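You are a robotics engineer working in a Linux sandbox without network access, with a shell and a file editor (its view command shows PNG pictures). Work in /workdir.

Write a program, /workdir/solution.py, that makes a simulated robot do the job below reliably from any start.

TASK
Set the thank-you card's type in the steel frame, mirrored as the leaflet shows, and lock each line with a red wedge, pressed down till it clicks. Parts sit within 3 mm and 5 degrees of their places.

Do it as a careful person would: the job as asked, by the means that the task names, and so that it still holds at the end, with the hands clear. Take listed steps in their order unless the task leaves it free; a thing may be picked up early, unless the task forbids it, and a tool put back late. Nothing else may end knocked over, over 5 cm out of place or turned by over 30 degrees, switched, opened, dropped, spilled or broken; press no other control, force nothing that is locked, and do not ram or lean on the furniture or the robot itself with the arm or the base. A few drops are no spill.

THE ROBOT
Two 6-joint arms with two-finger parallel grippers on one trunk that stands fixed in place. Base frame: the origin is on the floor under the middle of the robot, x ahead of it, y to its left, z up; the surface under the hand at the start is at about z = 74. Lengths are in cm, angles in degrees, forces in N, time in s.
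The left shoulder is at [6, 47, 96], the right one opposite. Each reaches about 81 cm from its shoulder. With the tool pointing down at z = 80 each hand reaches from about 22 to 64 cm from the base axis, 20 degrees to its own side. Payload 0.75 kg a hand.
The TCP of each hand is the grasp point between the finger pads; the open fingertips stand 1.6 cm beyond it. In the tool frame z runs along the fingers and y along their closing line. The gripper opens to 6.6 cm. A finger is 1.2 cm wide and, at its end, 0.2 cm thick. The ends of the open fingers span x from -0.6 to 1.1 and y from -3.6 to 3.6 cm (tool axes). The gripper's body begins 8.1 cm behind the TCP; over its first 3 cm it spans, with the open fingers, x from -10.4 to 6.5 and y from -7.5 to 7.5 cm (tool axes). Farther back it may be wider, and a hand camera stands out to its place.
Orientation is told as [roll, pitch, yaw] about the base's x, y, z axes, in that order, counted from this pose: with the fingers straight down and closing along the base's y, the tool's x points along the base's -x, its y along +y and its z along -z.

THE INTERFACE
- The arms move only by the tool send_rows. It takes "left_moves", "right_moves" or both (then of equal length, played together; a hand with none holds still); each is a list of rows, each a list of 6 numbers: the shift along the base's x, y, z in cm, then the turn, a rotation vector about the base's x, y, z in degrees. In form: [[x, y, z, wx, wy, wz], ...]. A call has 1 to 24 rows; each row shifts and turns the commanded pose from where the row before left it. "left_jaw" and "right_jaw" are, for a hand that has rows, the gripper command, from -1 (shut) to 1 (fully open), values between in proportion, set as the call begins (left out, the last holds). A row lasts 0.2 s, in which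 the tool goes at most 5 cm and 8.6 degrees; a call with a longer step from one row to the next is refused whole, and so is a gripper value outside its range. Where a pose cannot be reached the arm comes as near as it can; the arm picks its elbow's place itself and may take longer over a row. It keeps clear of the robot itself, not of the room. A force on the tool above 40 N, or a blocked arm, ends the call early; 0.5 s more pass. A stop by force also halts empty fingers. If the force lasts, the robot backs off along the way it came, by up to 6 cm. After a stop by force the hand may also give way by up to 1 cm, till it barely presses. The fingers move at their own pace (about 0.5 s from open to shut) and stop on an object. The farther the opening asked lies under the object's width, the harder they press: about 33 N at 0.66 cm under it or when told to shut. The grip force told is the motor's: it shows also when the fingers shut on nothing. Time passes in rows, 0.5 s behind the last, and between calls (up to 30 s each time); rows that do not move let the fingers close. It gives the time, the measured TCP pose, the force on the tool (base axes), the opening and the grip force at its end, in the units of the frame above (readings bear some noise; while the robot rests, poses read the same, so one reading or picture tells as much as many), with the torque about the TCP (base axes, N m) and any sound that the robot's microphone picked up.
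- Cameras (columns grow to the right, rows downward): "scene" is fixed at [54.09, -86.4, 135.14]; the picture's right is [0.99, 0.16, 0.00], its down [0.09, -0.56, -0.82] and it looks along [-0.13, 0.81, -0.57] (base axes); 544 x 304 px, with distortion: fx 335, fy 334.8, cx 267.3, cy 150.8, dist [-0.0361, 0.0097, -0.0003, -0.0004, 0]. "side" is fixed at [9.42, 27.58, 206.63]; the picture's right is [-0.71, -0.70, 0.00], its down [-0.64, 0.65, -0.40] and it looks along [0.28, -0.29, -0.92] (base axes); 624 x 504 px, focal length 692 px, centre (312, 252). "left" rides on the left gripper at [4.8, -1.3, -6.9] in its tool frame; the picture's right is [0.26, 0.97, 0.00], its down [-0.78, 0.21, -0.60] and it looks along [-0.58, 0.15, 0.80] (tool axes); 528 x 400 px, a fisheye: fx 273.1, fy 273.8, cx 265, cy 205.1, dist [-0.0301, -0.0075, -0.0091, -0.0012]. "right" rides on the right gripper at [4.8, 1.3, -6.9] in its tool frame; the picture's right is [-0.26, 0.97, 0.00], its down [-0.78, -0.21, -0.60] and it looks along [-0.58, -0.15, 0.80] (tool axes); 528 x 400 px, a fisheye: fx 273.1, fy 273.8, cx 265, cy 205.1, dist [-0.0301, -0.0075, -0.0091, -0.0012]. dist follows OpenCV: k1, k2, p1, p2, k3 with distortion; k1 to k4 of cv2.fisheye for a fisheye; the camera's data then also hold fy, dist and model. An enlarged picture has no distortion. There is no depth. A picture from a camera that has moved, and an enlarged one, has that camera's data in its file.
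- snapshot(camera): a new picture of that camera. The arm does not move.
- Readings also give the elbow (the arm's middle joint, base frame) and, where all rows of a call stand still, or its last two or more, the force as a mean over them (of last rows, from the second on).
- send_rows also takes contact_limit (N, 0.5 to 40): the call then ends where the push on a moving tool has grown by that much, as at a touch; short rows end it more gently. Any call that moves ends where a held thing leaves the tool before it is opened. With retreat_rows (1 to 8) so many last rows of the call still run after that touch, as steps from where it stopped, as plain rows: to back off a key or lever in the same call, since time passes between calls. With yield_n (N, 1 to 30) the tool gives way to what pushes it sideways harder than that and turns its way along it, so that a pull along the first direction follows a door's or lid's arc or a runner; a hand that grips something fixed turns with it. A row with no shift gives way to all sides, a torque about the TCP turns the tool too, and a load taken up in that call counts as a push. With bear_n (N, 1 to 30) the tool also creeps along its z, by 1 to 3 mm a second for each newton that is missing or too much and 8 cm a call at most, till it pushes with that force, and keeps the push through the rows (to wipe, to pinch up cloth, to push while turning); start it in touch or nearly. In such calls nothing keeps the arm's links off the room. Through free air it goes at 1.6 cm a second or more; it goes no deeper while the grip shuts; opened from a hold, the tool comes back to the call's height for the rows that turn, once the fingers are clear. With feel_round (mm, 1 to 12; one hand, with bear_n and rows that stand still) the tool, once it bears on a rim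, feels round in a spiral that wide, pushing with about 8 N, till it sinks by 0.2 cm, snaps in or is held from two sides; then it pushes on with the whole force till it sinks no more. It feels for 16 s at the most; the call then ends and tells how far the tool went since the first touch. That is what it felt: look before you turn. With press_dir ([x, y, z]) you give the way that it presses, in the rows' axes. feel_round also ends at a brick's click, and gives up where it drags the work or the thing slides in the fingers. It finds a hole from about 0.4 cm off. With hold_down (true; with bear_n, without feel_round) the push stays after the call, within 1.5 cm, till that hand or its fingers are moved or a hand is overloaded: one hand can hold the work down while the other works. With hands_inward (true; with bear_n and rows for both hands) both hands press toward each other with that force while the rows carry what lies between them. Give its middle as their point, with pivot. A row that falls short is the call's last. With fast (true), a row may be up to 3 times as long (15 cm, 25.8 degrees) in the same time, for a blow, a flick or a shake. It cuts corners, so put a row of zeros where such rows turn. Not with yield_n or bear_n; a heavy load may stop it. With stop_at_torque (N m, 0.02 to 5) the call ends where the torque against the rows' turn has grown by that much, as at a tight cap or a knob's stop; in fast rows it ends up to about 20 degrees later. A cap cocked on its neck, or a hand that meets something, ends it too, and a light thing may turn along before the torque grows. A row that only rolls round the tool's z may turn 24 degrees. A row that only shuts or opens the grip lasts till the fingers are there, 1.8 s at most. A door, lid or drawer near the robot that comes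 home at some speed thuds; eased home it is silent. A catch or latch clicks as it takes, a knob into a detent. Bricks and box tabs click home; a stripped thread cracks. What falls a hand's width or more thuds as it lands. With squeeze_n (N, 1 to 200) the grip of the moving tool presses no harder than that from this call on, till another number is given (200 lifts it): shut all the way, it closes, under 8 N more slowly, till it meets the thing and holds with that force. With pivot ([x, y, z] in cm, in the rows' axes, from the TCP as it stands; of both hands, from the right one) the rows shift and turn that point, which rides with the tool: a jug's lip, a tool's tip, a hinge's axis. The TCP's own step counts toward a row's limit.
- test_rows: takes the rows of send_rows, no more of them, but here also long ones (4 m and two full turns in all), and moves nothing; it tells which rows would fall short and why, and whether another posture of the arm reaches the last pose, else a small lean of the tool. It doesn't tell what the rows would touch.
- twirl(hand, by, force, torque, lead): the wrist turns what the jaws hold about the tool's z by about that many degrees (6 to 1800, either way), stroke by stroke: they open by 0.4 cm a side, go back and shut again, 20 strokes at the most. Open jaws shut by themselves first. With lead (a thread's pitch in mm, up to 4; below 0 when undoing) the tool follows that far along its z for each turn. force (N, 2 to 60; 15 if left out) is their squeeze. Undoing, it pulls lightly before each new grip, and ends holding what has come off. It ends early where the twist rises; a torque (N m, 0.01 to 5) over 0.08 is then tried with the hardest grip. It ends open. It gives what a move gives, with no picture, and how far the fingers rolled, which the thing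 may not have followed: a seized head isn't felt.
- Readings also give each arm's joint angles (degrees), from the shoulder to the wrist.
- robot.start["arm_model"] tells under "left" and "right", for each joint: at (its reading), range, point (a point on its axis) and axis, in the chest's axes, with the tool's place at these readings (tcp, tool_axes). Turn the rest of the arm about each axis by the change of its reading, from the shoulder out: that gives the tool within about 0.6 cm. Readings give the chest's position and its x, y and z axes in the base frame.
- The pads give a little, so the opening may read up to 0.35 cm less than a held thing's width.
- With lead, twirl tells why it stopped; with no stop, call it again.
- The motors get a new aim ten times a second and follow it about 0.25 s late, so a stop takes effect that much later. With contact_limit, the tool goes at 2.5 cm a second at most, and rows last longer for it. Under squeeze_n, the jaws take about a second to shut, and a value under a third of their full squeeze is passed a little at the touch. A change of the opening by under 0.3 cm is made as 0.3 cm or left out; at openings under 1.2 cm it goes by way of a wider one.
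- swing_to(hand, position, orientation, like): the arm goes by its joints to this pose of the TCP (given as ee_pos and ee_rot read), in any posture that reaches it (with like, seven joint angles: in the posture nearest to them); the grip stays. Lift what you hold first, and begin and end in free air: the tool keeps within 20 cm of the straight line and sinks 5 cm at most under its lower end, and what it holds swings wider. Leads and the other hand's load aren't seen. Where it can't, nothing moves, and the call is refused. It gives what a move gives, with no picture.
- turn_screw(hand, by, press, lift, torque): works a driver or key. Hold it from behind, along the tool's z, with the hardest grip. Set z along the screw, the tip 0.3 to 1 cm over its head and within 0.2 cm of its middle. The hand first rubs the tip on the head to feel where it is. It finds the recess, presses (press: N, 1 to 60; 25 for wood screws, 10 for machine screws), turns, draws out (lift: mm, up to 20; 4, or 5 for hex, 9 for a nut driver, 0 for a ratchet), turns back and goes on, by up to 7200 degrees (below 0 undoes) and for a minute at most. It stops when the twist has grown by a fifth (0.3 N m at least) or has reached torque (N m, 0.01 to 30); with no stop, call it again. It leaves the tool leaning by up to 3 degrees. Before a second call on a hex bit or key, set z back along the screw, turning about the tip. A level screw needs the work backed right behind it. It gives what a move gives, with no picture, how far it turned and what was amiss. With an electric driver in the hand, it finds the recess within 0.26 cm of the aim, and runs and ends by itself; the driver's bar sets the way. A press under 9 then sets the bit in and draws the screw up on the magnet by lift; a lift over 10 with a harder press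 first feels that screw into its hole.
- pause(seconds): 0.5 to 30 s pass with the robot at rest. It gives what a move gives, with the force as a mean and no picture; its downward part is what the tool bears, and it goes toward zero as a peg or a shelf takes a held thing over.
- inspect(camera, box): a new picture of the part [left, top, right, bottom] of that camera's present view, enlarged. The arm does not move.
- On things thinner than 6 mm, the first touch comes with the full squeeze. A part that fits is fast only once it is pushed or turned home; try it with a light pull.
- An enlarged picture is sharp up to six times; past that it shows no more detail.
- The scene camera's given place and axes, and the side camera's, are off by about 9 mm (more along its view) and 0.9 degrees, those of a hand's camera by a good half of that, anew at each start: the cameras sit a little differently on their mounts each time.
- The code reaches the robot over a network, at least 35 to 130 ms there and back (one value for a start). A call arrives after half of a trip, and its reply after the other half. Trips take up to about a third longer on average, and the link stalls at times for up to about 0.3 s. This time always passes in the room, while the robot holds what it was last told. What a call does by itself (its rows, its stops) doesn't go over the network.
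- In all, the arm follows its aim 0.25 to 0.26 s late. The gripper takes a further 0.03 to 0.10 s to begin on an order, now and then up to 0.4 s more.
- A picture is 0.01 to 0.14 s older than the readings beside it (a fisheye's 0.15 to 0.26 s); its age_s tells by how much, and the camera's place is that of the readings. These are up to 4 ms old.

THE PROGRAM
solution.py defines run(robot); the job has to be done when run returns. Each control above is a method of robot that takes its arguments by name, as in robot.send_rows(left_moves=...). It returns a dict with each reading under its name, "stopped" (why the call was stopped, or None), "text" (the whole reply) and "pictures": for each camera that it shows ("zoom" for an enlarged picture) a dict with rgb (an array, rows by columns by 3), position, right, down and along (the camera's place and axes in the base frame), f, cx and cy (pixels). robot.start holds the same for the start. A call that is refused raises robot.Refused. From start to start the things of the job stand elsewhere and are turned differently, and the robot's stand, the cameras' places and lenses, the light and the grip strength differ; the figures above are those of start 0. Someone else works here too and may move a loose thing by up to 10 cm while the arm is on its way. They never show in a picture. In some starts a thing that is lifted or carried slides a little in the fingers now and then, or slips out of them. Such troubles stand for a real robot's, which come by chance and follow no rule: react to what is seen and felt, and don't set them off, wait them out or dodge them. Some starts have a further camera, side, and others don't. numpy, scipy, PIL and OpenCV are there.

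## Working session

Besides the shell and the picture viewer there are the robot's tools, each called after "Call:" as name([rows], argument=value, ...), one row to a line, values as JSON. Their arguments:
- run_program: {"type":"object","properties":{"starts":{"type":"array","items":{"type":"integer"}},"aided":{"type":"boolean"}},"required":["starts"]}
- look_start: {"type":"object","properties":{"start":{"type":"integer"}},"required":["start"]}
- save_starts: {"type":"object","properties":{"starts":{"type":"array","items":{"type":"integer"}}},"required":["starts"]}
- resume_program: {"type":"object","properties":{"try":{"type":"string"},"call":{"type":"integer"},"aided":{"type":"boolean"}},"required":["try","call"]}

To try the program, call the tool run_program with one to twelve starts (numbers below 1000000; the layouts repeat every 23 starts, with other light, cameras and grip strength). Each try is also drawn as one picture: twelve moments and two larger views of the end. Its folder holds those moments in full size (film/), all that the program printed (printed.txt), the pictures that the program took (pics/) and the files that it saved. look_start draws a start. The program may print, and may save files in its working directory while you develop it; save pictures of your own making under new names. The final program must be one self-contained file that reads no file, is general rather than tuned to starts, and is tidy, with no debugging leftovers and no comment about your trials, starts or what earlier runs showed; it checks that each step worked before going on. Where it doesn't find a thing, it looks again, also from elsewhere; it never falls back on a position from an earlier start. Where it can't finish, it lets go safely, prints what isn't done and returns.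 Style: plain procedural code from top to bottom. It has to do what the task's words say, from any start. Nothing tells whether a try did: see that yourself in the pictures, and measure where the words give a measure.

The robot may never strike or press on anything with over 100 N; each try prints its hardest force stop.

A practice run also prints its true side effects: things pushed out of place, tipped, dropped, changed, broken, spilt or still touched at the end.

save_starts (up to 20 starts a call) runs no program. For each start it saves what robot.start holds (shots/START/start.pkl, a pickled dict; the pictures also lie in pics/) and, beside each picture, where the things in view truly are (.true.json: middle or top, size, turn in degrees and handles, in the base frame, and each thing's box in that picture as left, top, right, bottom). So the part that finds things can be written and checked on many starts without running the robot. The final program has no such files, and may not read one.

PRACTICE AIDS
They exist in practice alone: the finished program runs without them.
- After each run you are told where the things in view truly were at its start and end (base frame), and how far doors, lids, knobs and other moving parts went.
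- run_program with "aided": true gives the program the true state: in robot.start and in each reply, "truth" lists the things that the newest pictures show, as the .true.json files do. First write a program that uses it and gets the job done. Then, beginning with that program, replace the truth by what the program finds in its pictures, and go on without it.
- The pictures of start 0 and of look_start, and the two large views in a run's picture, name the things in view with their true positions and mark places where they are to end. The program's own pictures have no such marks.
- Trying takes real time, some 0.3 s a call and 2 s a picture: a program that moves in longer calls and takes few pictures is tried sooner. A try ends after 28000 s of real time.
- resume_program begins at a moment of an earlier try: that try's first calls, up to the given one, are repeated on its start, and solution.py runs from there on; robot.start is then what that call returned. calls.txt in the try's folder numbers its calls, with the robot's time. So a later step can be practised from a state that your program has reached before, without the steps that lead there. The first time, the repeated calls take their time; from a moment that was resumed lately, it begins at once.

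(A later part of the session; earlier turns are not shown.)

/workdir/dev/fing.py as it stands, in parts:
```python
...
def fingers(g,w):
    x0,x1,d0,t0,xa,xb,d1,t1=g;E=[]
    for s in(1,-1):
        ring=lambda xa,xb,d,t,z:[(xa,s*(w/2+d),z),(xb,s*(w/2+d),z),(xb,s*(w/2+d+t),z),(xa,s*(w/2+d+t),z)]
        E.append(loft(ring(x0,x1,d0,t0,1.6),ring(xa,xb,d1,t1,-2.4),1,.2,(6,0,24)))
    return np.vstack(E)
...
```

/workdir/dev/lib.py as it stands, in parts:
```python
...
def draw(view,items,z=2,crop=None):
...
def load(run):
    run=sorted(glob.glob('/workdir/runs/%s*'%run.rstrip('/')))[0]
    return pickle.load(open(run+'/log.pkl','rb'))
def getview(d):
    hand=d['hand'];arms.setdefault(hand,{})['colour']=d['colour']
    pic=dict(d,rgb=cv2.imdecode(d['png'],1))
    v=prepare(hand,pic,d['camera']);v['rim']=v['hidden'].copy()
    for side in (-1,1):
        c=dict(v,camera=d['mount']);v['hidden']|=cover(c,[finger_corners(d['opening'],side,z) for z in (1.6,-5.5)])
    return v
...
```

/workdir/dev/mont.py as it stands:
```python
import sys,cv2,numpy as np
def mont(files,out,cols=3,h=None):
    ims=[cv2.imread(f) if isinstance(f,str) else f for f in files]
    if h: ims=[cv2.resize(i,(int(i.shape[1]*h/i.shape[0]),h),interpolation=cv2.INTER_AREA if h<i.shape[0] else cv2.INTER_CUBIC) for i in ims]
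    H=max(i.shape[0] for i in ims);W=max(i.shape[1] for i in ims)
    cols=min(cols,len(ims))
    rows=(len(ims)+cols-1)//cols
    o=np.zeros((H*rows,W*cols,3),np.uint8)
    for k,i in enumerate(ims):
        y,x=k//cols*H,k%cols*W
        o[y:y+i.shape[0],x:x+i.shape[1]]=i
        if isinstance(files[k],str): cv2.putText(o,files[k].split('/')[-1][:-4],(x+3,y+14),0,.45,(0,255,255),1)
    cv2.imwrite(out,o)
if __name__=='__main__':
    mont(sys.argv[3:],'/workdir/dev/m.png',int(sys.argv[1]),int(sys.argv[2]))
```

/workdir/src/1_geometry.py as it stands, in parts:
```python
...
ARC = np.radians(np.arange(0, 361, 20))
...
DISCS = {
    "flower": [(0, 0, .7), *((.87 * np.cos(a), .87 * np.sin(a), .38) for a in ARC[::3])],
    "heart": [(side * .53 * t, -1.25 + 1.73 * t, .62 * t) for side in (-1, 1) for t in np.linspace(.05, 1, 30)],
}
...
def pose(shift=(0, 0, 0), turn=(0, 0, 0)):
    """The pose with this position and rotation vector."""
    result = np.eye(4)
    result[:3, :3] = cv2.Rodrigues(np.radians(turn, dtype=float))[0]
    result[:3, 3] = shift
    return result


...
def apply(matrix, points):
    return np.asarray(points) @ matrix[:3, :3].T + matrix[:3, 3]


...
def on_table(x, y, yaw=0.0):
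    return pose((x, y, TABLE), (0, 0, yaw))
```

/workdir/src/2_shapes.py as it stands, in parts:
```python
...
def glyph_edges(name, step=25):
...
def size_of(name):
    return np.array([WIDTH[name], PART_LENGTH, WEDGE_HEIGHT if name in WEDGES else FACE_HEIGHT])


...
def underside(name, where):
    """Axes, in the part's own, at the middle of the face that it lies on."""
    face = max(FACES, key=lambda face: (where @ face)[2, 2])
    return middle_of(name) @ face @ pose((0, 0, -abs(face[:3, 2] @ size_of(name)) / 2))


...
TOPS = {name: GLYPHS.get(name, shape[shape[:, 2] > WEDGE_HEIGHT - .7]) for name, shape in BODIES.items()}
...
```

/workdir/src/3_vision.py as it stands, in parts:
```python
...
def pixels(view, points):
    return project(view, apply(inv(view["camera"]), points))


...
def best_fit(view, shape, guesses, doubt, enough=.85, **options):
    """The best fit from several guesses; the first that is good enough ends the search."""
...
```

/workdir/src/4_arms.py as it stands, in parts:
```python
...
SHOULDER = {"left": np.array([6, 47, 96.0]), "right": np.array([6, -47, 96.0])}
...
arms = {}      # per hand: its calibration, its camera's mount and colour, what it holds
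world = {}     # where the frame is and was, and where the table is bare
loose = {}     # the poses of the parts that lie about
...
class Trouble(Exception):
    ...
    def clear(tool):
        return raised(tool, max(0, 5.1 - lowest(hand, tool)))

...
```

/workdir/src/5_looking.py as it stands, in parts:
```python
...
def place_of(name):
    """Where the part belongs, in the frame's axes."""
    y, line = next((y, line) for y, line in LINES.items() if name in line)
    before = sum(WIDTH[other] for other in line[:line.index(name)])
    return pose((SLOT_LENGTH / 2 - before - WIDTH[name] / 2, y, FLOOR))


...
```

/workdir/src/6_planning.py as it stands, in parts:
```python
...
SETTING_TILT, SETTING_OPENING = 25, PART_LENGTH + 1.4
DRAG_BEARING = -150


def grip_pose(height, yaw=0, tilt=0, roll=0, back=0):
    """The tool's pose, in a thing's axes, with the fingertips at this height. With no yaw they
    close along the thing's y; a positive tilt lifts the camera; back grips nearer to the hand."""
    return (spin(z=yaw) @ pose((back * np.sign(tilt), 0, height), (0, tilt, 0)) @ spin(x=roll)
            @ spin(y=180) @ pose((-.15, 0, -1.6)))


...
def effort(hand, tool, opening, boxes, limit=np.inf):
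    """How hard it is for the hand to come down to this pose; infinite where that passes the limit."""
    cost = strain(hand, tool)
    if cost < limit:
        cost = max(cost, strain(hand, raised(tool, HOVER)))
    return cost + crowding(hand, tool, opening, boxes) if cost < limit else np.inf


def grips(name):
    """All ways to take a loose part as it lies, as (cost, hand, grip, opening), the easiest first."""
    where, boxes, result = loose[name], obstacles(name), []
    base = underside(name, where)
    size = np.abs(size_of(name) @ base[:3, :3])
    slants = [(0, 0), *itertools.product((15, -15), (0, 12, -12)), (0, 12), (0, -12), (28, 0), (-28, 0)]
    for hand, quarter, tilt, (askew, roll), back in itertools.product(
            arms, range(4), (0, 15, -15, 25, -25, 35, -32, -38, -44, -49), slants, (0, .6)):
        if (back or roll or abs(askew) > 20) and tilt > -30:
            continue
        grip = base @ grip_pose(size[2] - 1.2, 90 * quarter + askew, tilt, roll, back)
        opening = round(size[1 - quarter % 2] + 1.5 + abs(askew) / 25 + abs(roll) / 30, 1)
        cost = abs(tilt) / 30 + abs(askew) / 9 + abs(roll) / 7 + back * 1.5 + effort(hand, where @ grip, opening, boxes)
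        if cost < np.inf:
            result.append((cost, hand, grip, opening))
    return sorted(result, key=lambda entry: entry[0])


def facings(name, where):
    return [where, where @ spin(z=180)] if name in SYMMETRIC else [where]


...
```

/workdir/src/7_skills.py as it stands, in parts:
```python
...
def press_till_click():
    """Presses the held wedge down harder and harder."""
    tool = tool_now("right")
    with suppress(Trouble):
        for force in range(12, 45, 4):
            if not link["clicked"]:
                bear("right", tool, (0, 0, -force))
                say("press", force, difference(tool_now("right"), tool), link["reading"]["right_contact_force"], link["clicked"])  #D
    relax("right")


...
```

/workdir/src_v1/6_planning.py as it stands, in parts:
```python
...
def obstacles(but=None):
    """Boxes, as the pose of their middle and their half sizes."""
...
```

```bash
cd /workdir; python3 dev/sum.py 022; python3 - <<'E'
import pickle
s=pickle.load(open('/workdir/shots/0/start.pkl','rb'))
for h in ('left','right'):
    m=s['arm_model'][h]
    for j in (m['joints'] if isinstance(m,dict) and 'joints' in m else m): print(h,j if not isinstance(j,str) else (j,m[j]))
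E
```

```text
== 022_start101
     75 #41 v11 REACH ['left hand out of reach, approached as far as the arm can: row 14 (row 14: joint 2 at its end (1 is at the shoulder); short by 0.3
     92 #50 v14 calibrated 12 1.12 [52.62 -9.14 74.  ] -91.24 
    376 #240 v53 put [ 0.22 -0.24  0.57 -0.74 -0.31 -0.06]
    511 #329 v66 put [ 0.21 -0.35  0.59 -0.37 -0.18  0.25]
    584 #375 v72 put [ 0.13 -0.2   0.55 -0.53 -0.49 -0.22]
    783 #507 v91 sits flower 0.56 [-0.02  0.02 -0.02 -0.01 -0.   -0.07]
    788 #510 v92 sits flower 0.54 [-0.02  0.03 -0.02 -0.02  0.01  0.09]
    796 #514 v93 sits flower 0.66 [ 0.02 -0.02 -0.04  0.    0.01 -0.1 ]
    944 #608 v105 home [-1.83 -1.14 -0.15  0.    0.   -1.78]
    947 #611 v106 sits flower 0.60 [ 0.01  0.   -0.02 -0.01  0.01  0.06]
    947 #611 v106 sits wedge 1 0.00 [-0. -0.  0. -0.  0.  0.]
    952 #614 v107 sits flower 0.55 [ 0.06  0.04  0.01 -0.    0.04 -0.05]
    960 #618 v108 sits flower 0.65 [ 0.01 -0.02 -0.03  0.    0.   -0.05]
   min shares {'frame': 0.61, 'take': 0.75, 'held': 0.71, 'sits': 0.0} snap after ['12', '12'] moves 7
== 022_start102
     92 #50 v14 calibrated 12 0.73 [52.51 -5.25 74.  ] -89.90 
    440 #259 v50 held N 0.74 [-0.18 -0.11  0.43  0.19 -0.4  -0.1 ]
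    945 #596 v95 home [-2.67 -0.76 -0.1   0.    0.    0.55]
   min shares {'frame': 0.58, 'take': 0.86, 'held': 0.66, 'sits': 0.79} snap after ['12', '20'] moves 8
== 022_start103
     94 #50 v14 calibrated 12 1.02 [52.71 -5.43 74.  ] -91.23 
    160 #86 v25 take T 0.01 [ -0.7    0.69   0.     0.     0.   -19.97]
    160 #86 v25 TROUBLE dock_frame () T is not where it was
    488 #305 v53 TROUBLE set_part ('K',) the fingers did not get down beside K
   1018 #649 v97 home [-2.71 -0.73 -0.15  0.    0.   -0.14]
   1021 #652 v98 sits wedge 1 0.00 [ 0.  0. -0. -0.  0.  0.]
   min shares {'frame': 0.62, 'take': 0.01, 'held': 0.67, 'sits': 0.0} snap after ['16', '20'] moves 9
== 022_start104
     88 #47 v13 REACH ['left hand out of reach, approached as far as the arm can: row 23 (row 23: joint 2 at its end (1 is at the shoulder); short by 0.3
     89 #48 v13 REACH ['left hand out of reach, approached as far as the arm can: row 3 (row 3: joint 2 at its end (1 is at the shoulder); short by 0.3 c
     90 #50 v14 calibrated 12 0.72 [57.81 -5.46 74.  ] -90.72 
    204 #118 v34 held K 0.55 [-0.06  0.14 -0.03  0.14  0.1   0.18]
    914 #583 v98 plan wedge 2 4.40 left grip -85.14 45.28 to [35.  0.] 89.28 0.00 45.28
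    938 #596 v100 held wedge 2 0.61 [ -0.19   0.06   0.12 -10.85   0.29  -0.09]
   1028 #653 v106 home [-2.61 -0.97 -0.07  0.    0.    0.1 ]
   1031 #656 v107 sits wedge 1 0.00 [-0. -0.  0.  0. -0. -0.]
   min shares {'frame': 0.61, 'take': 0.79, 'held': 0.55, 'sits': 0.0} snap after ['12', '16'] moves 10
== 022_start105
     96 #50 v14 calibrated 12 0.74 [52.4  -5.38 74.  ] -91.94 
    123 #64 v18 REACH ['right hand out of reach, approached as far as the arm can: row 2 (row 2: the arm is stretched; short by 2.1 cm and 1.0 degrees)']
    324 #182 v46 plan T 4.55 right grip 165.00 38.00 to [35.  4.] -91.94 0.00 38.00
    342 #192 v48 held T 0.65 [-0.5  -0.11  0.19  8.34 -0.2  13.17]
    504 #291 v62 held A 0.67 [-0.24 -0.06  0.36 -0.21 -0.5   0.08]
    624 #372 v73 IN K [ 0.    0.02  0.31  0.84  0.43 -0.61] False
    688 #410 v79 held flower 0.77 [-0.21  0.02  0.4  -0.29 -0.35  0.47]
    915 #565 v101 take wedge 1 0.00 [0. 0. 0. 0. 0. 0.]
    915 #565 v101 TROUBLE set_part ('wedge 1',) wedge 1 is not where it was
    940 #579 v104 EXAMINED wedge 1 0.98 [24.66 -4.77 73.62] [-0.02  0.04  1.  ] -92.66
    962 #591 v106 put [-0.08 -0.08 -0.7  -0.14  0.22  0.16]
   1149 #708 v119 home [-1.9  -0.11 -0.2   0.    0.   -0.66]
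   1152 #711 v120 sits wedge 1 0.00 [-0. -0. -0. -0. -0.  0.]
   min shares {'frame': 0.7, 'take': 0.0, 'held': 0.65, 'sits': 0.0} snap after ['20', '16'] moves 10
== 022_start106
     92 #50 v14 calibrated 12 0.67 [52.89 -4.96 74.  ] -90.55 
    422 #264 v51 plan K 5.74 right grip 165.00 48.99 to [ 51. -34.] -75.55 0.00 49.00
    443 #276 v53 held K 0.62 [-0.11  0.04  0.04 10.31 -0.09  9.77]
    654 #416 v73 IN O [ 0.02 -0.07  0.34  0.06  0.84 -0.59] False
    804 #519 v88 plan wedge 2 6.53 left grip -28.00 49.00 to [33. -8.] -90.55 0.00 49.00
    943 #604 v98 home [-2.77 -1.12 -0.15  0.    0.    0.45]
    946 #607 v99 sits wedge 1 0.00 [ 0. -0.  0.  0. -0. -0.]
   min shares {'frame': 0.58, 'take': 0.83, 'held': 0.62, 'sits': 0.0} snap after ['16', '16'] moves 9
== 022_start107
     83 #44 v12 calibrated 10 0.95 [ 53.04 -15.19  74.  ] -90.29 
    654 #410 v70 IN U [-0.12  0.05  0.35  0.25  1.13 -0.2 ] False
    748 #477 v79 plan wedge 2 6.22 left grip -5.48 50.08 to [45.  0.] -90.29 0.00 50.08
    758 #481 v80 take wedge 2 0.00 [0. 0. 0. 0. 0. 0.]
    758 #481 v80 TROUBLE set_part ('wedge 2',) wedge 2 is not where it was
    767 #487 v80 REACH ['left hand out of reach, approached as far as the arm can: row 11 (row 11: the arm is stretched; short by 1.5 cm and 6.0 degrees)
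    784 #498 v84 EXAMINED wedge 2 0.95 [69.14  5.19 73.97] [ 0.02 -0.01  1.  ] 174.88
    784 #498 v84 TROUBLE set_part ('wedge 2',) no hand can take wedge 2
    794 #503 v84 TROUBLE set_part ('wedge 2',) no hand can take wedge 2
    800 #508 v84 TROUBLE set_part ('wedge 2',) no hand can take wedge 2
    807 #513 v84 TROUBLE set_part ('wedge 2',) no hand can take wedge 2
    814 #518 v84 TROUBLE set_part ('wedge 2',) no hand can take wedge 2
    820 #523 v84 REACH ['left hand out of reach, approached as far as the arm can: row 2 (row 2: the arm is stretched; short by 2.6 cm and 1.0 degrees)']
    862 #547 v87 home [-1.57 -0.79  0.04  0.    0.    0.04]
    865 #550 v88 sits wedge 1 0.00 [ 0. -0. -0. -0.  0. -0.]
   min shares {'frame': 0.66, 'take': 0.0, 'held': 0.71, 'sits': 0.0} snap after ['16'] moves 5
== 022_start108
     75 #41 v11 REACH ['left hand out of reach, approached as far as the arm can: row 13 (row 13: joint 2 at its end (1 is at the shoulder); short by 0.1
     92 #50 v14 calibrated 12 1.05 [52.2  -9.61 74.  ] -90.92 
    778 #508 v89 IN U [ 0.05  0.01  0.31  0.65  0.75 -0.89] False
    962 #629 v106 home [-1.26 -0.74 -0.11  0.    0.   -1.07]
    965 #632 v107 sits wedge 1 0.00 [-0.  0.  0.  0.  0. -0.]
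   min shares {'frame': 0.7, 'take': 0.83, 'held': 0.65, 'sits': 0.0} snap after ['12', '12'] moves 8
left ('at', [55.21, 33.4, 0.0, 48.3, 0.1, 99.7, 54.87])
left ('range', [[-175.0, 175.0], [-104.0, 70.0], [0.0, 0.0], [2.0, 178.0], [-175.0, 175.0], [-105.0, 126.0], [-175.0, 175.0]])
left ('point', [[6.0, 47.0, -4.81], [6.0, 47.0, 0.0], [6.0, 47.0, 0.0], [18.26, 29.35, 21.77], [29.55, 13.1, 24.66], [35.19, 4.97, 26.1], [35.03, 5.17, 15.63]])
left ('axis', [[0.0, 0.0, -1.0], [0.8213, 0.5705, 0.0], [0.0, 0.0, 0.0], [0.8213, 0.5705, 0.0], [-0.5645, 0.8127, -0.1444], [0.8214, 0.5703, -0.0018], [0.0153, -0.019, 0.9997]])
left ('slides', [False, False, False, False, False, False, False])
left ('tcp', [34.89, 5.35, 6.13])
left ('tool_axes', [[-0.9999, 0.0053, 0.0146], [0.0056, 0.9998, 0.0189], [-0.0145, 0.019, -0.9997]])
right ('at', [39.79, 4.28, 0.0, 89.9, 0.09, 86.93, 39.67])
right ('range', [[-175.0, 175.0], [-104.0, 70.0], [0.0, 0.0], [2.0, 178.0], [-175.0, 175.0], [-105.0, 126.0], [-175.0, 175.0]])
right ('point', [[6.0, -47.0, -4.8], [6.0, -47.0, 0.0], [6.0, -47.0, 0.0], [12.28, -41.77, 29.47], [27.61, -29.0, 28.02], [35.27, -22.62, 27.29], [35.11, -22.74, 16.81]])
right ('axis', [[0.0, 0.0, 1.0], [-0.64, 0.7684, 0.0], [0.0, 0.0, 0.0], [-0.64, 0.7684, 0.0], [0.7664, 0.6383, -0.0728], [-0.6399, 0.7685, 0.0015], [-0.0159, -0.0113, -0.9998]])
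right ('slides', [False, False, False, False, False, False, False])
right ('tcp', [34.96, -22.84, 7.32])
right ('tool_axes', [[-0.9999, -0.0012, 0.0151], [-0.0013, 0.9999, -0.0112], [-0.0151, -0.0113, -0.9998]])
```

```bash
cd /workdir; grep -H "not where it was\|has moved" runs/01[6-9]*/log.txt runs/02*/log.txt | grep -v "020_" | cut -c1-140; cat dev/lib.py; python3 - <<'E'
import json,glob,numpy as np
rng=np.random.default_rng(0)
S=np.array([[6,47],[6,-47]])
allr=[];mx=[]
for k in range(23):
    P={}
    for f in glob.glob('/workdir/shots/%d/pics/*.true.json'%k):
        t=json.load(open(f)); t=t if isinstance(t,list) else t.get('things',t)
        for x in t:
            n=x['name']
            if ('block' in n or 'wedge' in n) and 'letter l' not in n and 'letter e' not in n:
                c=x.get('centre') or x.get('middle'); P[tuple(np.round(c[:2],1))]=n
    p=np.array(list(P)); r=np.linalg.norm(p[:,None]-S,axis=2).min(1); mx.append(round(r.max(),1))
    a=rng.uniform(0,2*np.pi,(2000,len(p))); d=rng.uniform(4,10,(2000,len(p)))
    q=p+np.stack([d*np.cos(a),d*np.sin(a)],-1)
    allr.append(np.linalg.norm(q[:,:,None]-S,axis=3).min(2).ravel())
r=np.concatenate(allr); print(mx)
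for t in (72,73,74,75,76,77,78,80): print(t,(r>t).mean())
E
```

```text
runs/019_start17/log.txt: 204 #113 v27 TROUBLE dock_frame () wedge 1 is not where it was
runs/019_start6/log.txt: 710 #425 v79 TROUBLE set_next ('O',) O is not where it was
runs/021_start19/log.txt: 370 #214 v48 TROUBLE set_part ('H',) H is not where it was
runs/022_start103/log.txt: 160 #86 v25 TROUBLE dock_frame () T is not where it was
runs/022_start105/log.txt: 915 #565 v101 TROUBLE set_part ('wedge 1',) wedge 1 is not where it was
runs/022_start107/log.txt: 758 #481 v80 TROUBLE set_part ('wedge 2',) wedge 2 is not where it was
import glob,pickle,sys,time,json
sys.path.insert(0,'/workdir/dev')
from mont import mont
for _f in sorted(glob.glob('/workdir/src/[0-9]*.py')): exec(compile(open(_f).read(),_f,'exec'))
np.set_printoptions(precision=2,suppress=True,linewidth=200)
def draw(view,items,z=2,crop=None):
    im=cv2.resize(np.uint8(np.clip(view['rgb'],0,255))[...,::-1],None,fx=z,fy=z,interpolation=cv2.INTER_CUBIC)
    for it in items:
        shape,where=it[:2];hidden=it[2] if len(it)>2 else view['hidden']
        rows,P,uv,n,g=outline(view,shape,where,hidden)
        if len(rows):
            off,st=nearest_edges(view,uv,n,shape[rows,12].astype(int),2)
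            for u,o,s in zip(uv,off,st): cv2.circle(im,tuple(np.round(((u+.5)*z-.5)*8).astype(int)),8,(0,255,255) if abs(o)<1.1 and s>5 else (255,0,255),-1,cv2.LINE_AA,3)
    return im if crop is None else im[int(crop[1]*z):int(crop[3]*z),int(crop[0]*z):int(crop[2]*z)]
def load(run):
    run=sorted(glob.glob('/workdir/runs/%s*'%run.rstrip('/')))[0]
    return pickle.load(open(run+'/log.pkl','rb'))
def getview(d):
    hand=d['hand'];arms.setdefault(hand,{})['colour']=d['colour']
    pic=dict(d,rgb=cv2.imdecode(d['png'],1))
    v=prepare(hand,pic,d['camera']);v['rim']=v['hidden'].copy()
    for side in (-1,1):
        c=dict(v,camera=d['mount']);v['hidden']|=cover(c,[finger_corners(d['opening'],side,z) for z in (1.6,-5.5)])
    return v
def overlay(d,z=3,pad=25,only=None):
    v=getview(d);items=[];pts=[]
    for name,where,share,hid in d['fits']:
        if only and name not in only: continue
        sh=d.get('shape',FRAME_SHAPE) if name=='frame' else SHAPES[name]
        items.append((sh,where,np.unpackbits(hid).reshape(v['hidden'].shape)>0));pts.append(pixels(v,apply(where,sh[:,:3])))
    crop=None
    if pts:
        p=np.concatenate(pts);crop=np.r_[np.maximum(p.min(0)-pad,0),p.max(0)+pad]
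    return draw(v,items,z,crop)
[np.float64(72.6), np.float64(72.8), np.float64(67.5), np.float64(68.6), np.float64(68.6), np.float64(70.7), np.float64(70.0), np.float64(65.6), np.float64(73.2), np.float64(67.5), np.float64(70.6), np.float64(63.9), np.float64(69.6), np.float64(70.6), np.float64(73.1), np.float64(73.0), np.float64(67.8), np.float64(72.2), np.float64(69.6), np.float64(69.2), np.float64(70.8), np.float64(73.3), np.float64(66.6)]
72 0.04992210144927536
73 0.03936231884057971
74 0.03045108695652174
75 0.02289130434782609
76 0.01640942028985507
77 0.010856884057971014
78 0.006509057971014493
80 0.0018188405797101449
```

```bash
cd /workdir; grep -n -i "force" runs/022_start105/calls.txt | head; python3 - <<'E'
import pickle
d=pickle.load(open('/workdir/runs/022_start105/log.pkl','rb'))
for i,c in enumerate(d['calls']):
    if c[2].get('stopped'): print(i,c[0],c[2]['stopped'],c[2]['right_contact_force'])
E
grep -n "press\|HEARD" runs/022_start105/log.txt; sed -n '/ #29[0-9] /,/ #32[0-9] /p' runs/022_start103/log.txt | cut -c1-160 | head -30
```

```text
620 send_rows stopped in row 3 (right hand): the force on the tool passed its limit at 40 N (the readings are from after the stop); the commanded pose is now the measured one [-5.4, -4.6, 0.5]
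303: 996 #614 v109 press 12 [-0.05 -0.04 -0.12  0.52 -0.07 -0.17] [10.7, 9.0, 10.3] False
304: 997 #615 v109 press 16 [-0.07 -0.06 -0.13  0.41 -0.16 -0.31] [5.3, 6.0, 13.5] False
305: 998 #616 v109 press 20 [-0.07 -0.06 -0.14  0.42 -0.17 -0.21] [1.3, 3.2, 17.4] False
306:1000 #617 v109 press 24 [-0.07 -0.07 -0.16  0.42 -0.17 -0.21] [6.1, 6.1, 18.8] False
307:1001 #618 v109 press 28 [-0.05 -0.15 -0.27  0.2  -0.17 -0.42] [6.2, 7.3, 23.3] False
308:1002 #619 v109 press 32 [-0.04 -0.14 -0.3   0.2  -0.26 -0.46] [16.7, 14.3, 27.0] False
309:1004 #620 v109 press 36 [-0.04 -0.15 -0.31  0.3  -0.26 -0.47] [16.9, 16.0, 30.5] False
321:1027 #637 v111 press 12 [-0.07 -0.05 -0.29 -0.1  -0.01 -0.01] [-0.4, 0.4, 9.4] False
322:1028 #638 v111 press 16 [-0.07 -0.05 -0.31  0.1  -0.09 -0.16] [9.3, 9.0, 12.4] False
323:1030 #639 v111 press 20 [-0.08 -0.07 -0.33  0.1  -0.18 -0.21] [5.4, 4.5, 15.1] False
324:1031 #640 v111 HEARD snap
325:1031 #640 v111 press 24 [-0.03 -0.01 -0.42  0.1  -0.27 -0.25] [6.1, 5.7, 17.4] True
346:1098 #680 v116 press 12 [ 0.01 -0.07 -0.08 -0.13  0.09 -0.36] [4.2, 4.3, 12.2] False
347:1100 #681 v116 press 16 [-0.02 -0.09 -0.1  -0.13 -0.   -0.41] [0.8, 2.5, 15.1] False
348:1101 #682 v116 HEARD snap
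349:1101 #682 v116 press 20 [-0.02 -0.06 -0.2  -0.02 -0.09 -0.36] [4.4, 5.7, 16.8] True
 471 #291 v51 held N 0.78 [ 0.02  0.   -0.01  0.13  0.37 -0.05]
 471 #291 v51 frame 0.74 [ 0.   -0.05 -0.02  0.43  0.18 -0.1 ]
 471 #291 v51 IN N [-0.05  0.01  0.17 -0.18  0.78  0.04] False
 477 #296 v52 frame 0.73 [-0.05  0.03 -0.02  0.1   0.13  0.14]
 477 #296 v52 sits N 0.93 [-0.03  0.01 -0.19  0.01  0.01  0.12]
 477 #296 v52 checkpoint 296
 481 #299 v53 take K 0.96 [ 0.03 -0.11  0.27  0.    0.01  0.75]
 488 #305 v53 at grip [ 0.37  0.07  0.5  -0.01 -0.52 -0.5 ]
 488 #305 v53 TROUBLE set_part ('K',) the fingers did not get down beside K
 494 #310 v53 checkpoint 310
 497 #313 v54 take K 0.94 [-0.    0.    0.04  0.    0.    0.09]
 504 #318 v54 at grip [ 0.06 -0.05 -0.01 -0.24  0.1  -0.29]
 505 #319 v54 shut 3.49 5.00
 510 #322 v55 held K 0.68 [-0.06  0.04  0.01  0.06  0.13  0.46]
```

```bash
cd /workdir; sed -n '286,330p' runs/022_start105/log.txt | cut -c1-160; grep -h "IN wedge" runs/019*/log.txt runs/02[12]*/log.txt | cut -c1-100
```

```text
 953 #585 v105 at grip [-0.04  0.02  0.03 -0.03  0.04 -0.15]
 954 #586 v105 shut 2.10 3.70
 958 #589 v106 held wedge 1 0.71 [ 0.18 -0.33  0.04  0.33  1.1   0.27]
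 962 #591 v106 put [-0.08 -0.08 -0.7  -0.14  0.22  0.16]
 971 #597 v107 take wedge 1 0.98 [-0.15  0.33 -0.14 -0.01 -0.    1.01]
 974 #599 v107 at grip [-0.03  0.04  0.1   0.19  0.12  0.27]
 976 #600 v107 shut 3.44 5.00
 980 #603 v108 held wedge 1 0.84 [ 0.04 -0.1   0.05 -0.06 -0.01  0.3 ]
 980 #603 v108 frame 0.85 [-0.16  0.06  0.3   0.08  0.15  0.07]
 985 #606 v108    ready [-0.72  0.2   1.4   4.65 -0.01 -0.04] [12.2, 10.9, -4.5]
 987 #607 v108    slid [ 0.    0.34  1.57  5.27  0.3  -0.07] [9.9, 11.0, -4.6]
 988 #608 v108    down [0.01 0.29 0.71 5.29 0.12 0.11] [-9.6, -8.2, 3.1]
 990 #609 v108    wall [ 0.01  0.04  0.61  5.25  0.5  -0.23] [12.2, 9.5, -4.6]
 992 #610 v108    floor [ 0.   -0.12  0.05  0.42  0.35 -0.07] [-10.2, -6.9, 3.5]
 994 #613 v109 held wedge 1 0.80 [ 0.04  0.01 -0.06  0.02  0.05 -0.1 ]
 994 #613 v109 frame 0.84 [-0.01 -0.02  0.05  0.15  0.09 -0.05]
 994 #613 v109 IN wedge 1 [-0.02 -0.03  0.1   0.49  0.22 -0.16] False
 996 #614 v109 press 12 [-0.05 -0.04 -0.12  0.52 -0.07 -0.17] [10.7, 9.0, 10.3] False
 997 #615 v109 press 16 [-0.07 -0.06 -0.13  0.41 -0.16 -0.31] [5.3, 6.0, 13.5] False
 998 #616 v109 press 20 [-0.07 -0.06 -0.14  0.42 -0.17 -0.21] [1.3, 3.2, 17.4] False
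1000 #617 v109 press 24 [-0.07 -0.07 -0.16  0.42 -0.17 -0.21] [6.1, 6.1, 18.8] False
1001 #618 v109 press 28 [-0.05 -0.15 -0.27  0.2  -0.17 -0.42] [6.2, 7.3, 23.3] False
1002 #619 v109 press 32 [-0.04 -0.14 -0.3   0.2  -0.26 -0.46] [16.7, 14.3, 27.0] False
1004 #620 v109 press 36 [-0.04 -0.15 -0.31  0.3  -0.26 -0.47] [16.9, 16.0, 30.5] False
1012 #626 v110 held wedge 1 0.89 [-0.03  0.04  0.04  0.18 -0.   -0.36]
1012 #626 v110 frame 0.83 [-0.01  0.07 -0.03  0.09  0.12  0.03]
1015 #628 v110    ready [-0.83  0.23  1.49  4.63  0.03 -0.12] [-6.5, -8.6, -0.4]
1017 #629 v110    slid [-0.17  0.35  1.83  5.27  0.21  0.57] [11.1, 10.9, -5.2]
1018 #630 v110    slid [0.14 0.34 1.81 5.46 0.12 0.38] [9.7, 10.9, -4.4]
1020 #631 v110    down [-0.13  0.3   0.79  5.    0.12 -0.04] [-9.2, -10.3, 3.4]
1021 #632 v110    wall [-0.21  0.    0.77  5.08  0.18 -0.3 ] [10.0, 9.6, -5.4]
1024 #633 v110    floor [-0.13  0.02  0.13  0.35 -0.16  0.43] [-8.3, -7.8, 2.3]
1026 #636 v111 held wedge 1 0.88 [ 0.01  0.01 -0.01 -0.04 -0.07 -0.11]
1026 #636 v111 frame 0.82 [-0.03 -0.05 -0.01  0.05  0.1   0.02]
1026 #636 v111 IN wedge 1 [-0.13  0.08  0.25  0.35 -0.51  0.45] False
1027 #637 v111 press 12 [-0.07 -0.05 -0.29 -0.1  -0.01 -0.01] [-0.4, 0.4, 9.4] False
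1028 #638 v111 press 16 [-0.07 -0.05 -0.31  0.1  -0.09 -0.16] [9.3, 9.0, 12.4] False
1030 #639 v111 press 20 [-0.08 -0.07 -0.33  0.1  -0.18 -0.21] [5.4, 4.5, 15.1] False
1031 #640 v111 HEARD snap
1031 #640 v111 press 24 [-0.03 -0.01 -0.42  0.1  -0.27 -0.25] [6.1, 5.7, 17.4] True
1036 #644 v111 checkpoint 644
1036 #644 v111 plan wedge 2 1.49 left grip 0.00 32.00 to [ 31. -10.] -91.94 0.00 32.00
1046 #648 v112 take wedge 2 0.98 [ 0.3   0.31  0.24  0.01  0.01 -0.82]
1052 #652 v112 at grip [ 0.11 -0.04  0.07 -0.21 -0.33 -0.28]
1053 #653 v112 shut 3.44 5.10
 910 #590 v102 IN wedge 1 [-0.17  0.06 -0.04  0.24  0.34 -0.42] False
 980 #634 v107 IN wedge 2 [-0.08  0.08  0.02  0.31  0.08 -0.06] False
 785 #470 v81 IN wedge 1 [-0.1  -0.16  0.28 -0.04  0.41 -0.31] False
 867 #521 v86 IN wedge 2 [ 0.01 -0.04  0.09 -0.78 -0.18 -0.37] False
 948 #570 v93 IN wedge 1 [-0.2  -0.12 -0.13  0.12  1.18 -0.01] False
1018 #612 v98 IN wedge 2 [-0.   -0.01  0.14 -0.14 -0.23 -0.22] False
 909 #557 v98 IN wedge 1 [-0.15 -0.    0.1   0.57 -0.26  0.3 ] False
 977 #598 v103 IN wedge 2 [-0.03 -0.04 -0.   -0.06  0.01 -0.09] False
 806 #505 v84 IN wedge 1 [-0.12  0.05  0.    0.7  -0.22  0.24] False
 877 #551 v89 IN wedge 2 [-0.01 -0.05  0.    0.17  0.55 -0.09] False
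 920 #575 v100 IN wedge 1 [-0.05 -0.02  0.11  0.02 -0.02 -0.36] False
 992 #621 v105 IN wedge 2 [-0.03  0.03  0.12  0.71 -0.02  0.27] False
 914 #556 v95 IN wedge 1 [-0.17  0.03  0.09  0.26  0.97 -0.48] False
 986 #598 v100 IN wedge 2 [-0.09  0.08  0.09  0.14  0.2   0.13] False
 888 #582 v90 IN wedge 1 [-0.08 -0.02  0.06  0.66  0.09 -0.09] False
 920 #608 v93 IN wedge 2 [-0.06 -0.    0.09  0.61 -0.1  -0.13] False
 829 #534 v96 IN wedge 1 [-0.1  -0.05 -0.07  0.05  0.16 -0.35] False
 894 #578 v102 IN wedge 2 [-0.05  0.05  0.01  0.58  0.05 -0.05] False
 820 #520 v87 IN wedge 1 [-0.19  0.    0.02  0.19  0.5   0.03] False
 892 #565 v92 IN wedge 2 [ 0.01 -0.03  0.08  0.44  0.56 -0.67] False
 876 #560 v88 IN wedge 1 [-0.12 -0.07  0.22  0.2   0.15 -0.34] False
 952 #609 v93 IN wedge 2 [-0.17  0.1   0.3   0.24  0.52 -0.19] False
 906 #577 v98 IN wedge 1 [-0.11 -0.08  0.    0.23  0.74 -0.57] False
 982 #626 v103 IN wedge 2 [-0.09  0.06  0.03  0.85  0.75 -0.09] False
 994 #613 v109 IN wedge 1 [-0.02 -0.03  0.1   0.49  0.22 -0.16] False
1026 #636 v111 IN wedge 1 [-0.13  0.08  0.25  0.35 -0.51  0.45] False
1097 #679 v116 IN wedge 2 [-0.1  -0.01  0.08  0.04 -0.11 -0.51] False
 795 #512 v88 IN wedge 1 [-0.15 -0.    0.16  0.42  0.16 -0.19] False
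 866 #557 v93 IN wedge 2 [-0.04 -0.04  0.01  0.48  0.01 -0.75] False
 740 #470 v79 IN wedge 1 [-0.08 -0.06  0.07  0.02  0.2   0.13] False
 850 #561 v98 IN wedge 1 [-0.16  0.07  0.03  0.11  0.18 -0.35] False
 918 #601 v103 IN wedge 2 [-0.01  0.02  0.   -0.07  0.    0.02] False
```

```bash
cd /workdir; grep -h "sits flower" runs/019*/log.txt runs/02*/log.txt | awk '{printf "%s ",$6}'; echo; for n in T H A N K Y O U heart; do echo -n "$n: "; grep -h "sits $n " runs/019*/log.txt runs/02[12]*/log.txt | awk '{print $6}' | sort -n | head -6 | tr '\n' ' '; echo; done; echo -n "wedge: "; grep -h "sits wedge" runs/019*/log.txt runs/02[12]*/log.txt | awk '{print $7}' | sort -n | tr '\n' ' '; cat > dev/t_fl.py <<'E'
exec(open('/workdir/dev/lib.py').read())
ims=[]
for run,vs in (('022_start101',(91,92,93,106)),('022_start104',(-1,-2))):
    D=load(run)
    for i in vs:
        d=D['views'][i];v=getview(d);fr=[f for f in d['fits'] if f[0]=='frame'][-1][1]
        place=fr@place_of('flower')
        where,share=best_fit(v,TOPS['flower'],[place@pose((x,0,0)) for x in (0,-.4)],(.4,.3,.3,1,1,3))
        c=pixels(v,apply(where,[[0,0,2.3]]))[0];print(share)
        crop=np.r_[np.maximum(c-28,0),c+28]
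        ims+=[draw(v,[(TOPS['flower'],where)],6,crop),draw(v,[],6,crop)]
mont(ims,'dev/m.png',4,336)
E
python3 dev/t_fl.py
```

```text
0.73 0.89 0.87 0.55 0.66 0.73 0.74 0.74 0.84 0.82 0.72 0.87 0.88 0.90 0.82 0.82 0.88 0.82 0.82 0.89 0.82 0.85 0.84 0.64 0.74 0.89 0.74 0.81 0.87 0.71 0.78 0.88 0.68 0.75 0.88 0.71 0.77 0.83 0.56 0.54 0.66 0.60 0.55 0.65 0.92 0.79 0.80 0.90 0.73 0.76 0.89 0.81 0.82 0.85 0.77 0.77 0.87 0.78 0.80 0.86 0.68 0.71 0.87 0.71 0.73 
T: 0.80 0.81 0.82 0.82 0.83 0.84 
H: 0.78 0.85 0.87 0.88 0.89 0.90 
A: 0.74 0.82 0.82 0.84 0.85 0.85 
N: 0.73 0.77 0.78 0.82 0.83 0.85 
K: 0.80 0.86 0.86 0.86 0.87 0.88 
Y: 0.82 0.84 0.85 0.86 0.87 0.87 
O: 0.75 0.79 0.79 0.80 0.80 0.80 
U: 0.86 0.86 0.88 0.89 0.91 0.92 
heart: 0.00 0.00 0.80 0.85 0.85 0.86 
wedge: 0.00 0.00 0.00 0.00 0.00 0.00 0.00 0.00 0.00 0.00 0.00 0.00 0.00 0.00 0.00 0.00 0.00 0.97 0.98 0.98 0.99 0.99 0.99 0.99 0.99 0.99 1.00 1.00 1.00 1.00 1.00 1.00 1.00 1.00 1.00 1.00 1.00 1.00 1.00 1.00 1.00 1.00 1.00 1.00 1.00 1.00 1.00 1.00 1.00 0.5581700487743229
0.5388474980029968
0.6634074807886784
0.5967118425042068
0.7530153712219043
0.8200021263350022
```

View /workdir/dev/m.png

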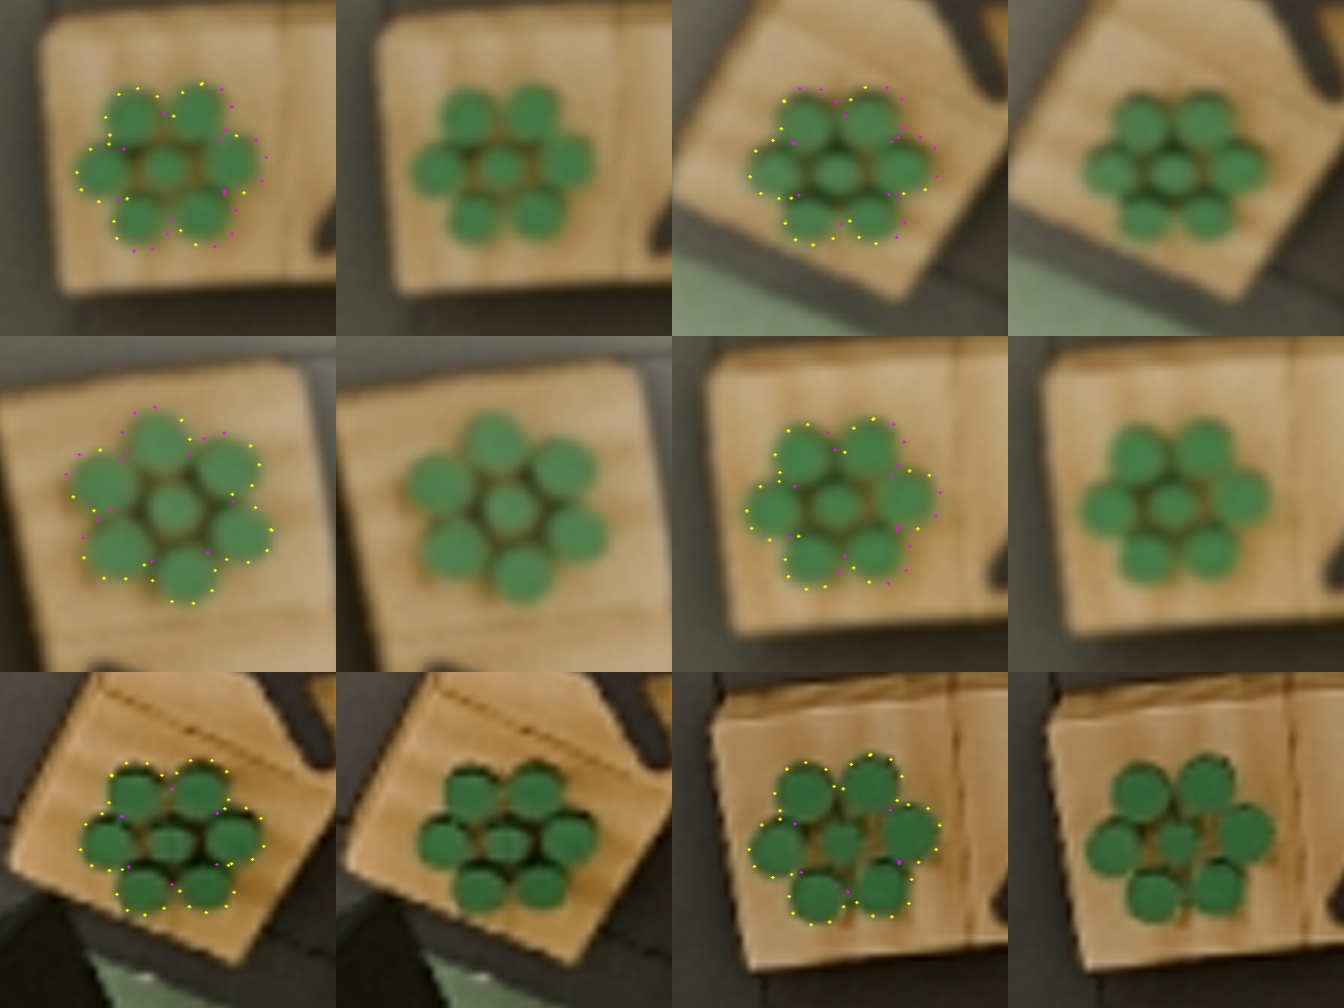

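```bash
cd /workdir; cat > dev/t_fl2.py <<'E'
exec(open('/workdir/dev/lib.py').read())
import re
cases=[]
for r in sorted(glob.glob('/workdir/runs/019*')+glob.glob('/workdir/runs/02[12]*')):
    D=pickle.load(open(r+'/log.pkl','rb'))
    for l in open(r+'/log.txt'):
        if 'sits flower' in l:
            d=D['views'][int(l.split()[2][1:])];v=getview(d);fr=[f for f in d['fits'] if f[0]=='frame'][-1][1]
            cases.append((v,fr@place_of('flower')))
print(len(cases))
for ring,pet,cen in itertools.product((.83,.85,.87),(.33,.35,.38),(.7,.6)):
    DISCS['flower']=[(0,0,cen),*((ring*np.cos(a),ring*np.sin(a),pet) for a in ARC[::3])]
    sh=glyph_edges('flower');s=[];z=[]
    for v,place in cases:
        where,share=best_fit(v,sh,[place@pose((x,0,0)) for x in (0,-.4)],(.4,.3,.3,1,1,3));s.append(share);z.append((inv(place)@where)[2,3])
    print(ring,pet,cen,len(sh),np.percentile(s,(0,10,50)),np.mean(z).round(2))
E
python3 dev/t_fl2.py
```

```text
53
0.83 0.33 0.7 70 [0.53 0.62 0.8 ] 0.04
0.83 0.33 0.6 82 [0.6  0.64 0.74] 0.05
0.83 0.35 0.7 72 [0.8  0.82 0.86] 0.06
0.83 0.35 0.6 82 [0.71 0.76 0.79] 0.06
0.83 0.38 0.7 74 [0.7  0.79 0.83] -0.03
0.83 0.38 0.6 84 [0.67 0.7  0.75] -0.02
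0.85 0.33 0.7 72 [0.72 0.79 0.87] 0.06
0.85 0.33 0.6 86 [0.64 0.72 0.77] 0.07
0.85 0.35 0.7 74 [0.76 0.81 0.85] 0.02
0.85 0.35 0.6 88 [0.65 0.73 0.8 ] 0.02
0.85 0.38 0.7 76 [0.64 0.77 0.84] -0.06
0.85 0.38 0.6 88 [0.55 0.67 0.76] -0.06
0.87 0.33 0.7 74 [0.71 0.77 0.82] 0.04
0.87 0.33 0.6 96 [0.62 0.69 0.76] 0.05
0.87 0.35 0.7 76 [0.73 0.81 0.83] -0.02
0.87 0.35 0.6 90 [0.64 0.74 0.78] -0.02
0.87 0.38 0.7 80 [0.54 0.64 0.78] -0.07
0.87 0.38 0.6 92 [0.5  0.59 0.73] -0.07
```

```bash
cd /workdir; cat > dev/t_far.py <<'E'
exec(open('/workdir/dev/lib.py').read())
for h in SHOULDER: arms[h]={'errors':np.zeros(15),'held':None}
world['frame']=on_table(40,-60,-90)
for name in ('wedge 2','K'):
    for yaw in range(0,180,20):
        row=[]
        for r in np.arange(72,77.6,.5):
            loose.clear();loose[name]=on_table(6+r*np.cos(np.radians(-33)),47+r*np.sin(np.radians(-33)),yaw-33)
            t=time.time();g=grips(name);t=time.time()-t
            row.append('%5.1f'%g[0][0] if g else '    -')
        print(name,'%4d'%yaw,*row,'%.2fs'%t)
E
python3 dev/t_far.py
python3 - <<'E'
def sub(f,a,b):
    p='/workdir/src/'+f; s=open(p).read(); assert s.count(a)==1,(f,a,s.count(a)); open(p,'w').write(s.replace(a,b))
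sub('1_geometry.py','(.87 * np.cos(a), .87 * np.sin(a), .38)','(.84 * np.cos(a), .84 * np.sin(a), .35)')
sub('7_skills.py','range(12, 45, 4)','range(12, 37, 4)')
s=open('/workdir/src/6_planning.py').read()
a=s.index('def grips(name):');b=s.index('def facings')
s=s[:a]+'''def grips(name):
    """All ways to take a loose part as it lies, as (cost, hand, grip, opening), the easiest first."""
    where, boxes, result = loose[name], obstacles(name), []
    base = underside(name, where)
    size = np.abs(size_of(name) @ base[:3, :3])
    for hand, quarter, (tilt, (askew, roll), depth, back) in itertools.product(arms, range(4), GRIP_WAYS):
        if size[quarter % 2] / 2 - back < .4:
            continue
        grip = base @ grip_pose(size[2] - depth, 90 * quarter + askew, tilt, roll, back)
        opening = round(size[1 - quarter % 2] + 1.5 + abs(askew) / 25 + abs(roll) / 30, 1)
        cost = abs(tilt) / 30 + abs(askew) / 9 + abs(roll) / 7 + 1.5 * back + 4 * (1.2 - depth)
        cost += effort(hand, where @ grip, opening, boxes)
        if cost < np.inf:
            result.append((cost, hand, grip, opening))
    return sorted(result, key=lambda entry: entry[0])


'''+s[b:]
s=s.replace('''DRAG_BEARING = -150
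''','''DRAG_BEARING = -150

# Ways to grip, as (tilt, (askew, roll), depth, back). The farther away a part lies, the flatter
# the hand has to come, and the less of the part it gets between the fingers.
SLANTS = [*itertools.product((0, 15, -15), (0, 12, -12)), (28, 0), (-28, 0)]
GRIP_WAYS = [*itertools.product((0, 15, -15, 25, -25, 35), ((0, 0), (15, 0), (-15, 0)), (1.2,), (0,)),
             *itertools.product((-32, -38, -44, -49), SLANTS, (1.2,), (0, .6)),
             *itertools.product((-51, -56), SLANTS, (.9, .6), (.3, .65, 1, 1.35))]
''')
open('/workdir/src/6_planning.py','w').write(s)
E
python3 dev/t_far.py
```

```text
wedge 2    0   2.1   2.3   2.6   2.8   3.0   3.9     -     -     -     -     -     - 0.11s
wedge 2   20   2.7   2.9   3.8   4.5   4.7   5.6     -     -     -     -     -     - 0.11s
wedge 2   40   4.6   5.6   5.9   6.1   7.0     -     -     -     -     -     -     - 0.12s
wedge 2   60   4.1   4.3   4.5   4.8   5.7   7.0     -     -     -     -     -     - 0.10s
wedge 2   80   2.3   2.5   2.7   2.9   3.8   5.6     -     -     -     -     -     - 0.11s
wedge 2  100   2.3   2.5   2.7   2.9   3.8   5.6     -     -     -     -     -     - 0.11s
wedge 2  120   4.1   4.3   4.5   4.8   5.7   7.0     -     -     -     -     -     - 0.11s
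wedge 2  140   4.6   5.6   5.9   6.1   7.0     -     -     -     -     -     -     - 0.10s
wedge 2  160   2.7   2.9   3.8   4.5   4.7   5.6     -     -     -     -     -     - 0.10s
K    0   2.2   2.5   2.7   2.9   3.8   7.8     -     -     -     -     -     - 0.11s
K   20   2.8   3.0   3.9   4.6   5.5     -     -     -     -     -     -     - 0.11s
K   40   5.0   5.8   6.0   6.8   7.7     -     -     -     -     -     -     - 0.10s
K   60   4.2   4.4   4.7   5.5   6.9   7.6     -     -     -     -     -     - 0.10s
K   80   2.4   2.6   2.8   3.7   3.9     -     -     -     -     -     -     - 0.10s
K  100   2.4   2.6   2.8   3.7   3.9     -     -     -     -     -     -     - 0.11s
K  120   4.2   4.4   4.7   5.5   6.9   7.6     -     -     -     -     -     - 0.11s
K  140   5.0   5.8   6.0   6.8   7.7     -     -     -     -     -     -     - 0.10s
K  160   2.8   3.0   3.9   4.6   5.5     -     -     -     -     -     -     - 0.10s
wedge 2    0   2.1   2.3   2.6   2.8   3.0   3.9   5.3     -     -     -     -     - 0.22s
wedge 2   20   2.7   2.9   3.8   4.5   4.7   5.6   6.6   8.3     -     -     -     - 0.22s
wedge 2   40   4.6   5.6   5.9   6.1   7.0   8.0   8.8     -     -     -     -     - 0.21s
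wedge 2   60   4.1   4.3   4.5   4.8   5.7   7.0   8.2   9.3     -     -     -     - 0.21s
wedge 2   80   2.3   2.5   2.7   2.9   3.8   4.8   5.4   6.4   8.1     -     -     - 0.20s
wedge 2  100   2.3   2.5   2.7   2.9   3.8   4.8   5.4   6.4   8.1     -     -     - 0.21s
wedge 2  120   4.1   4.3   4.5   4.8   5.7   7.0   8.2   9.3     -     -     -     - 0.22s
wedge 2  140   4.6   5.6   5.9   6.1   7.0   8.0   8.8     -     -     -     -     - 0.22s
wedge 2  160   2.7   2.9   3.8   4.5   4.7   5.6   6.6   8.3     -     -     -     - 0.22s
K    0   2.2   2.5   2.7   2.9   3.8   5.1   9.9     -     -     -     -     - 0.22s
K   20   2.8   3.0   3.9   4.6   5.5   6.6   7.1     -     -     -     -     - 0.21s
K   40   5.0   5.8   6.0   6.8   7.7   8.7     -     -     -     -     -     - 0.22s
K   60   4.2   4.4   4.7   5.5   6.8   7.6   8.4   9.5     -     -     -     - 0.21s
K   80   2.4   2.6   2.8   3.7   3.9   5.0   6.0   6.6     -     -     -     - 0.23s
K  100   2.4   2.6   2.8   3.7   3.9   5.0   6.0   6.6     -     -     -     - 0.22s
K  120   4.2   4.4   4.7   5.5   6.8   7.6   8.4   9.5     -     -     -     - 0.21s
K  140   5.0   5.8   6.0   6.8   7.7   8.7     -     -     -     -     -     - 0.22s
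K  160   2.8   3.0   3.9   4.6   5.5   6.6   7.2     -     -     -     -     - 0.21s
```

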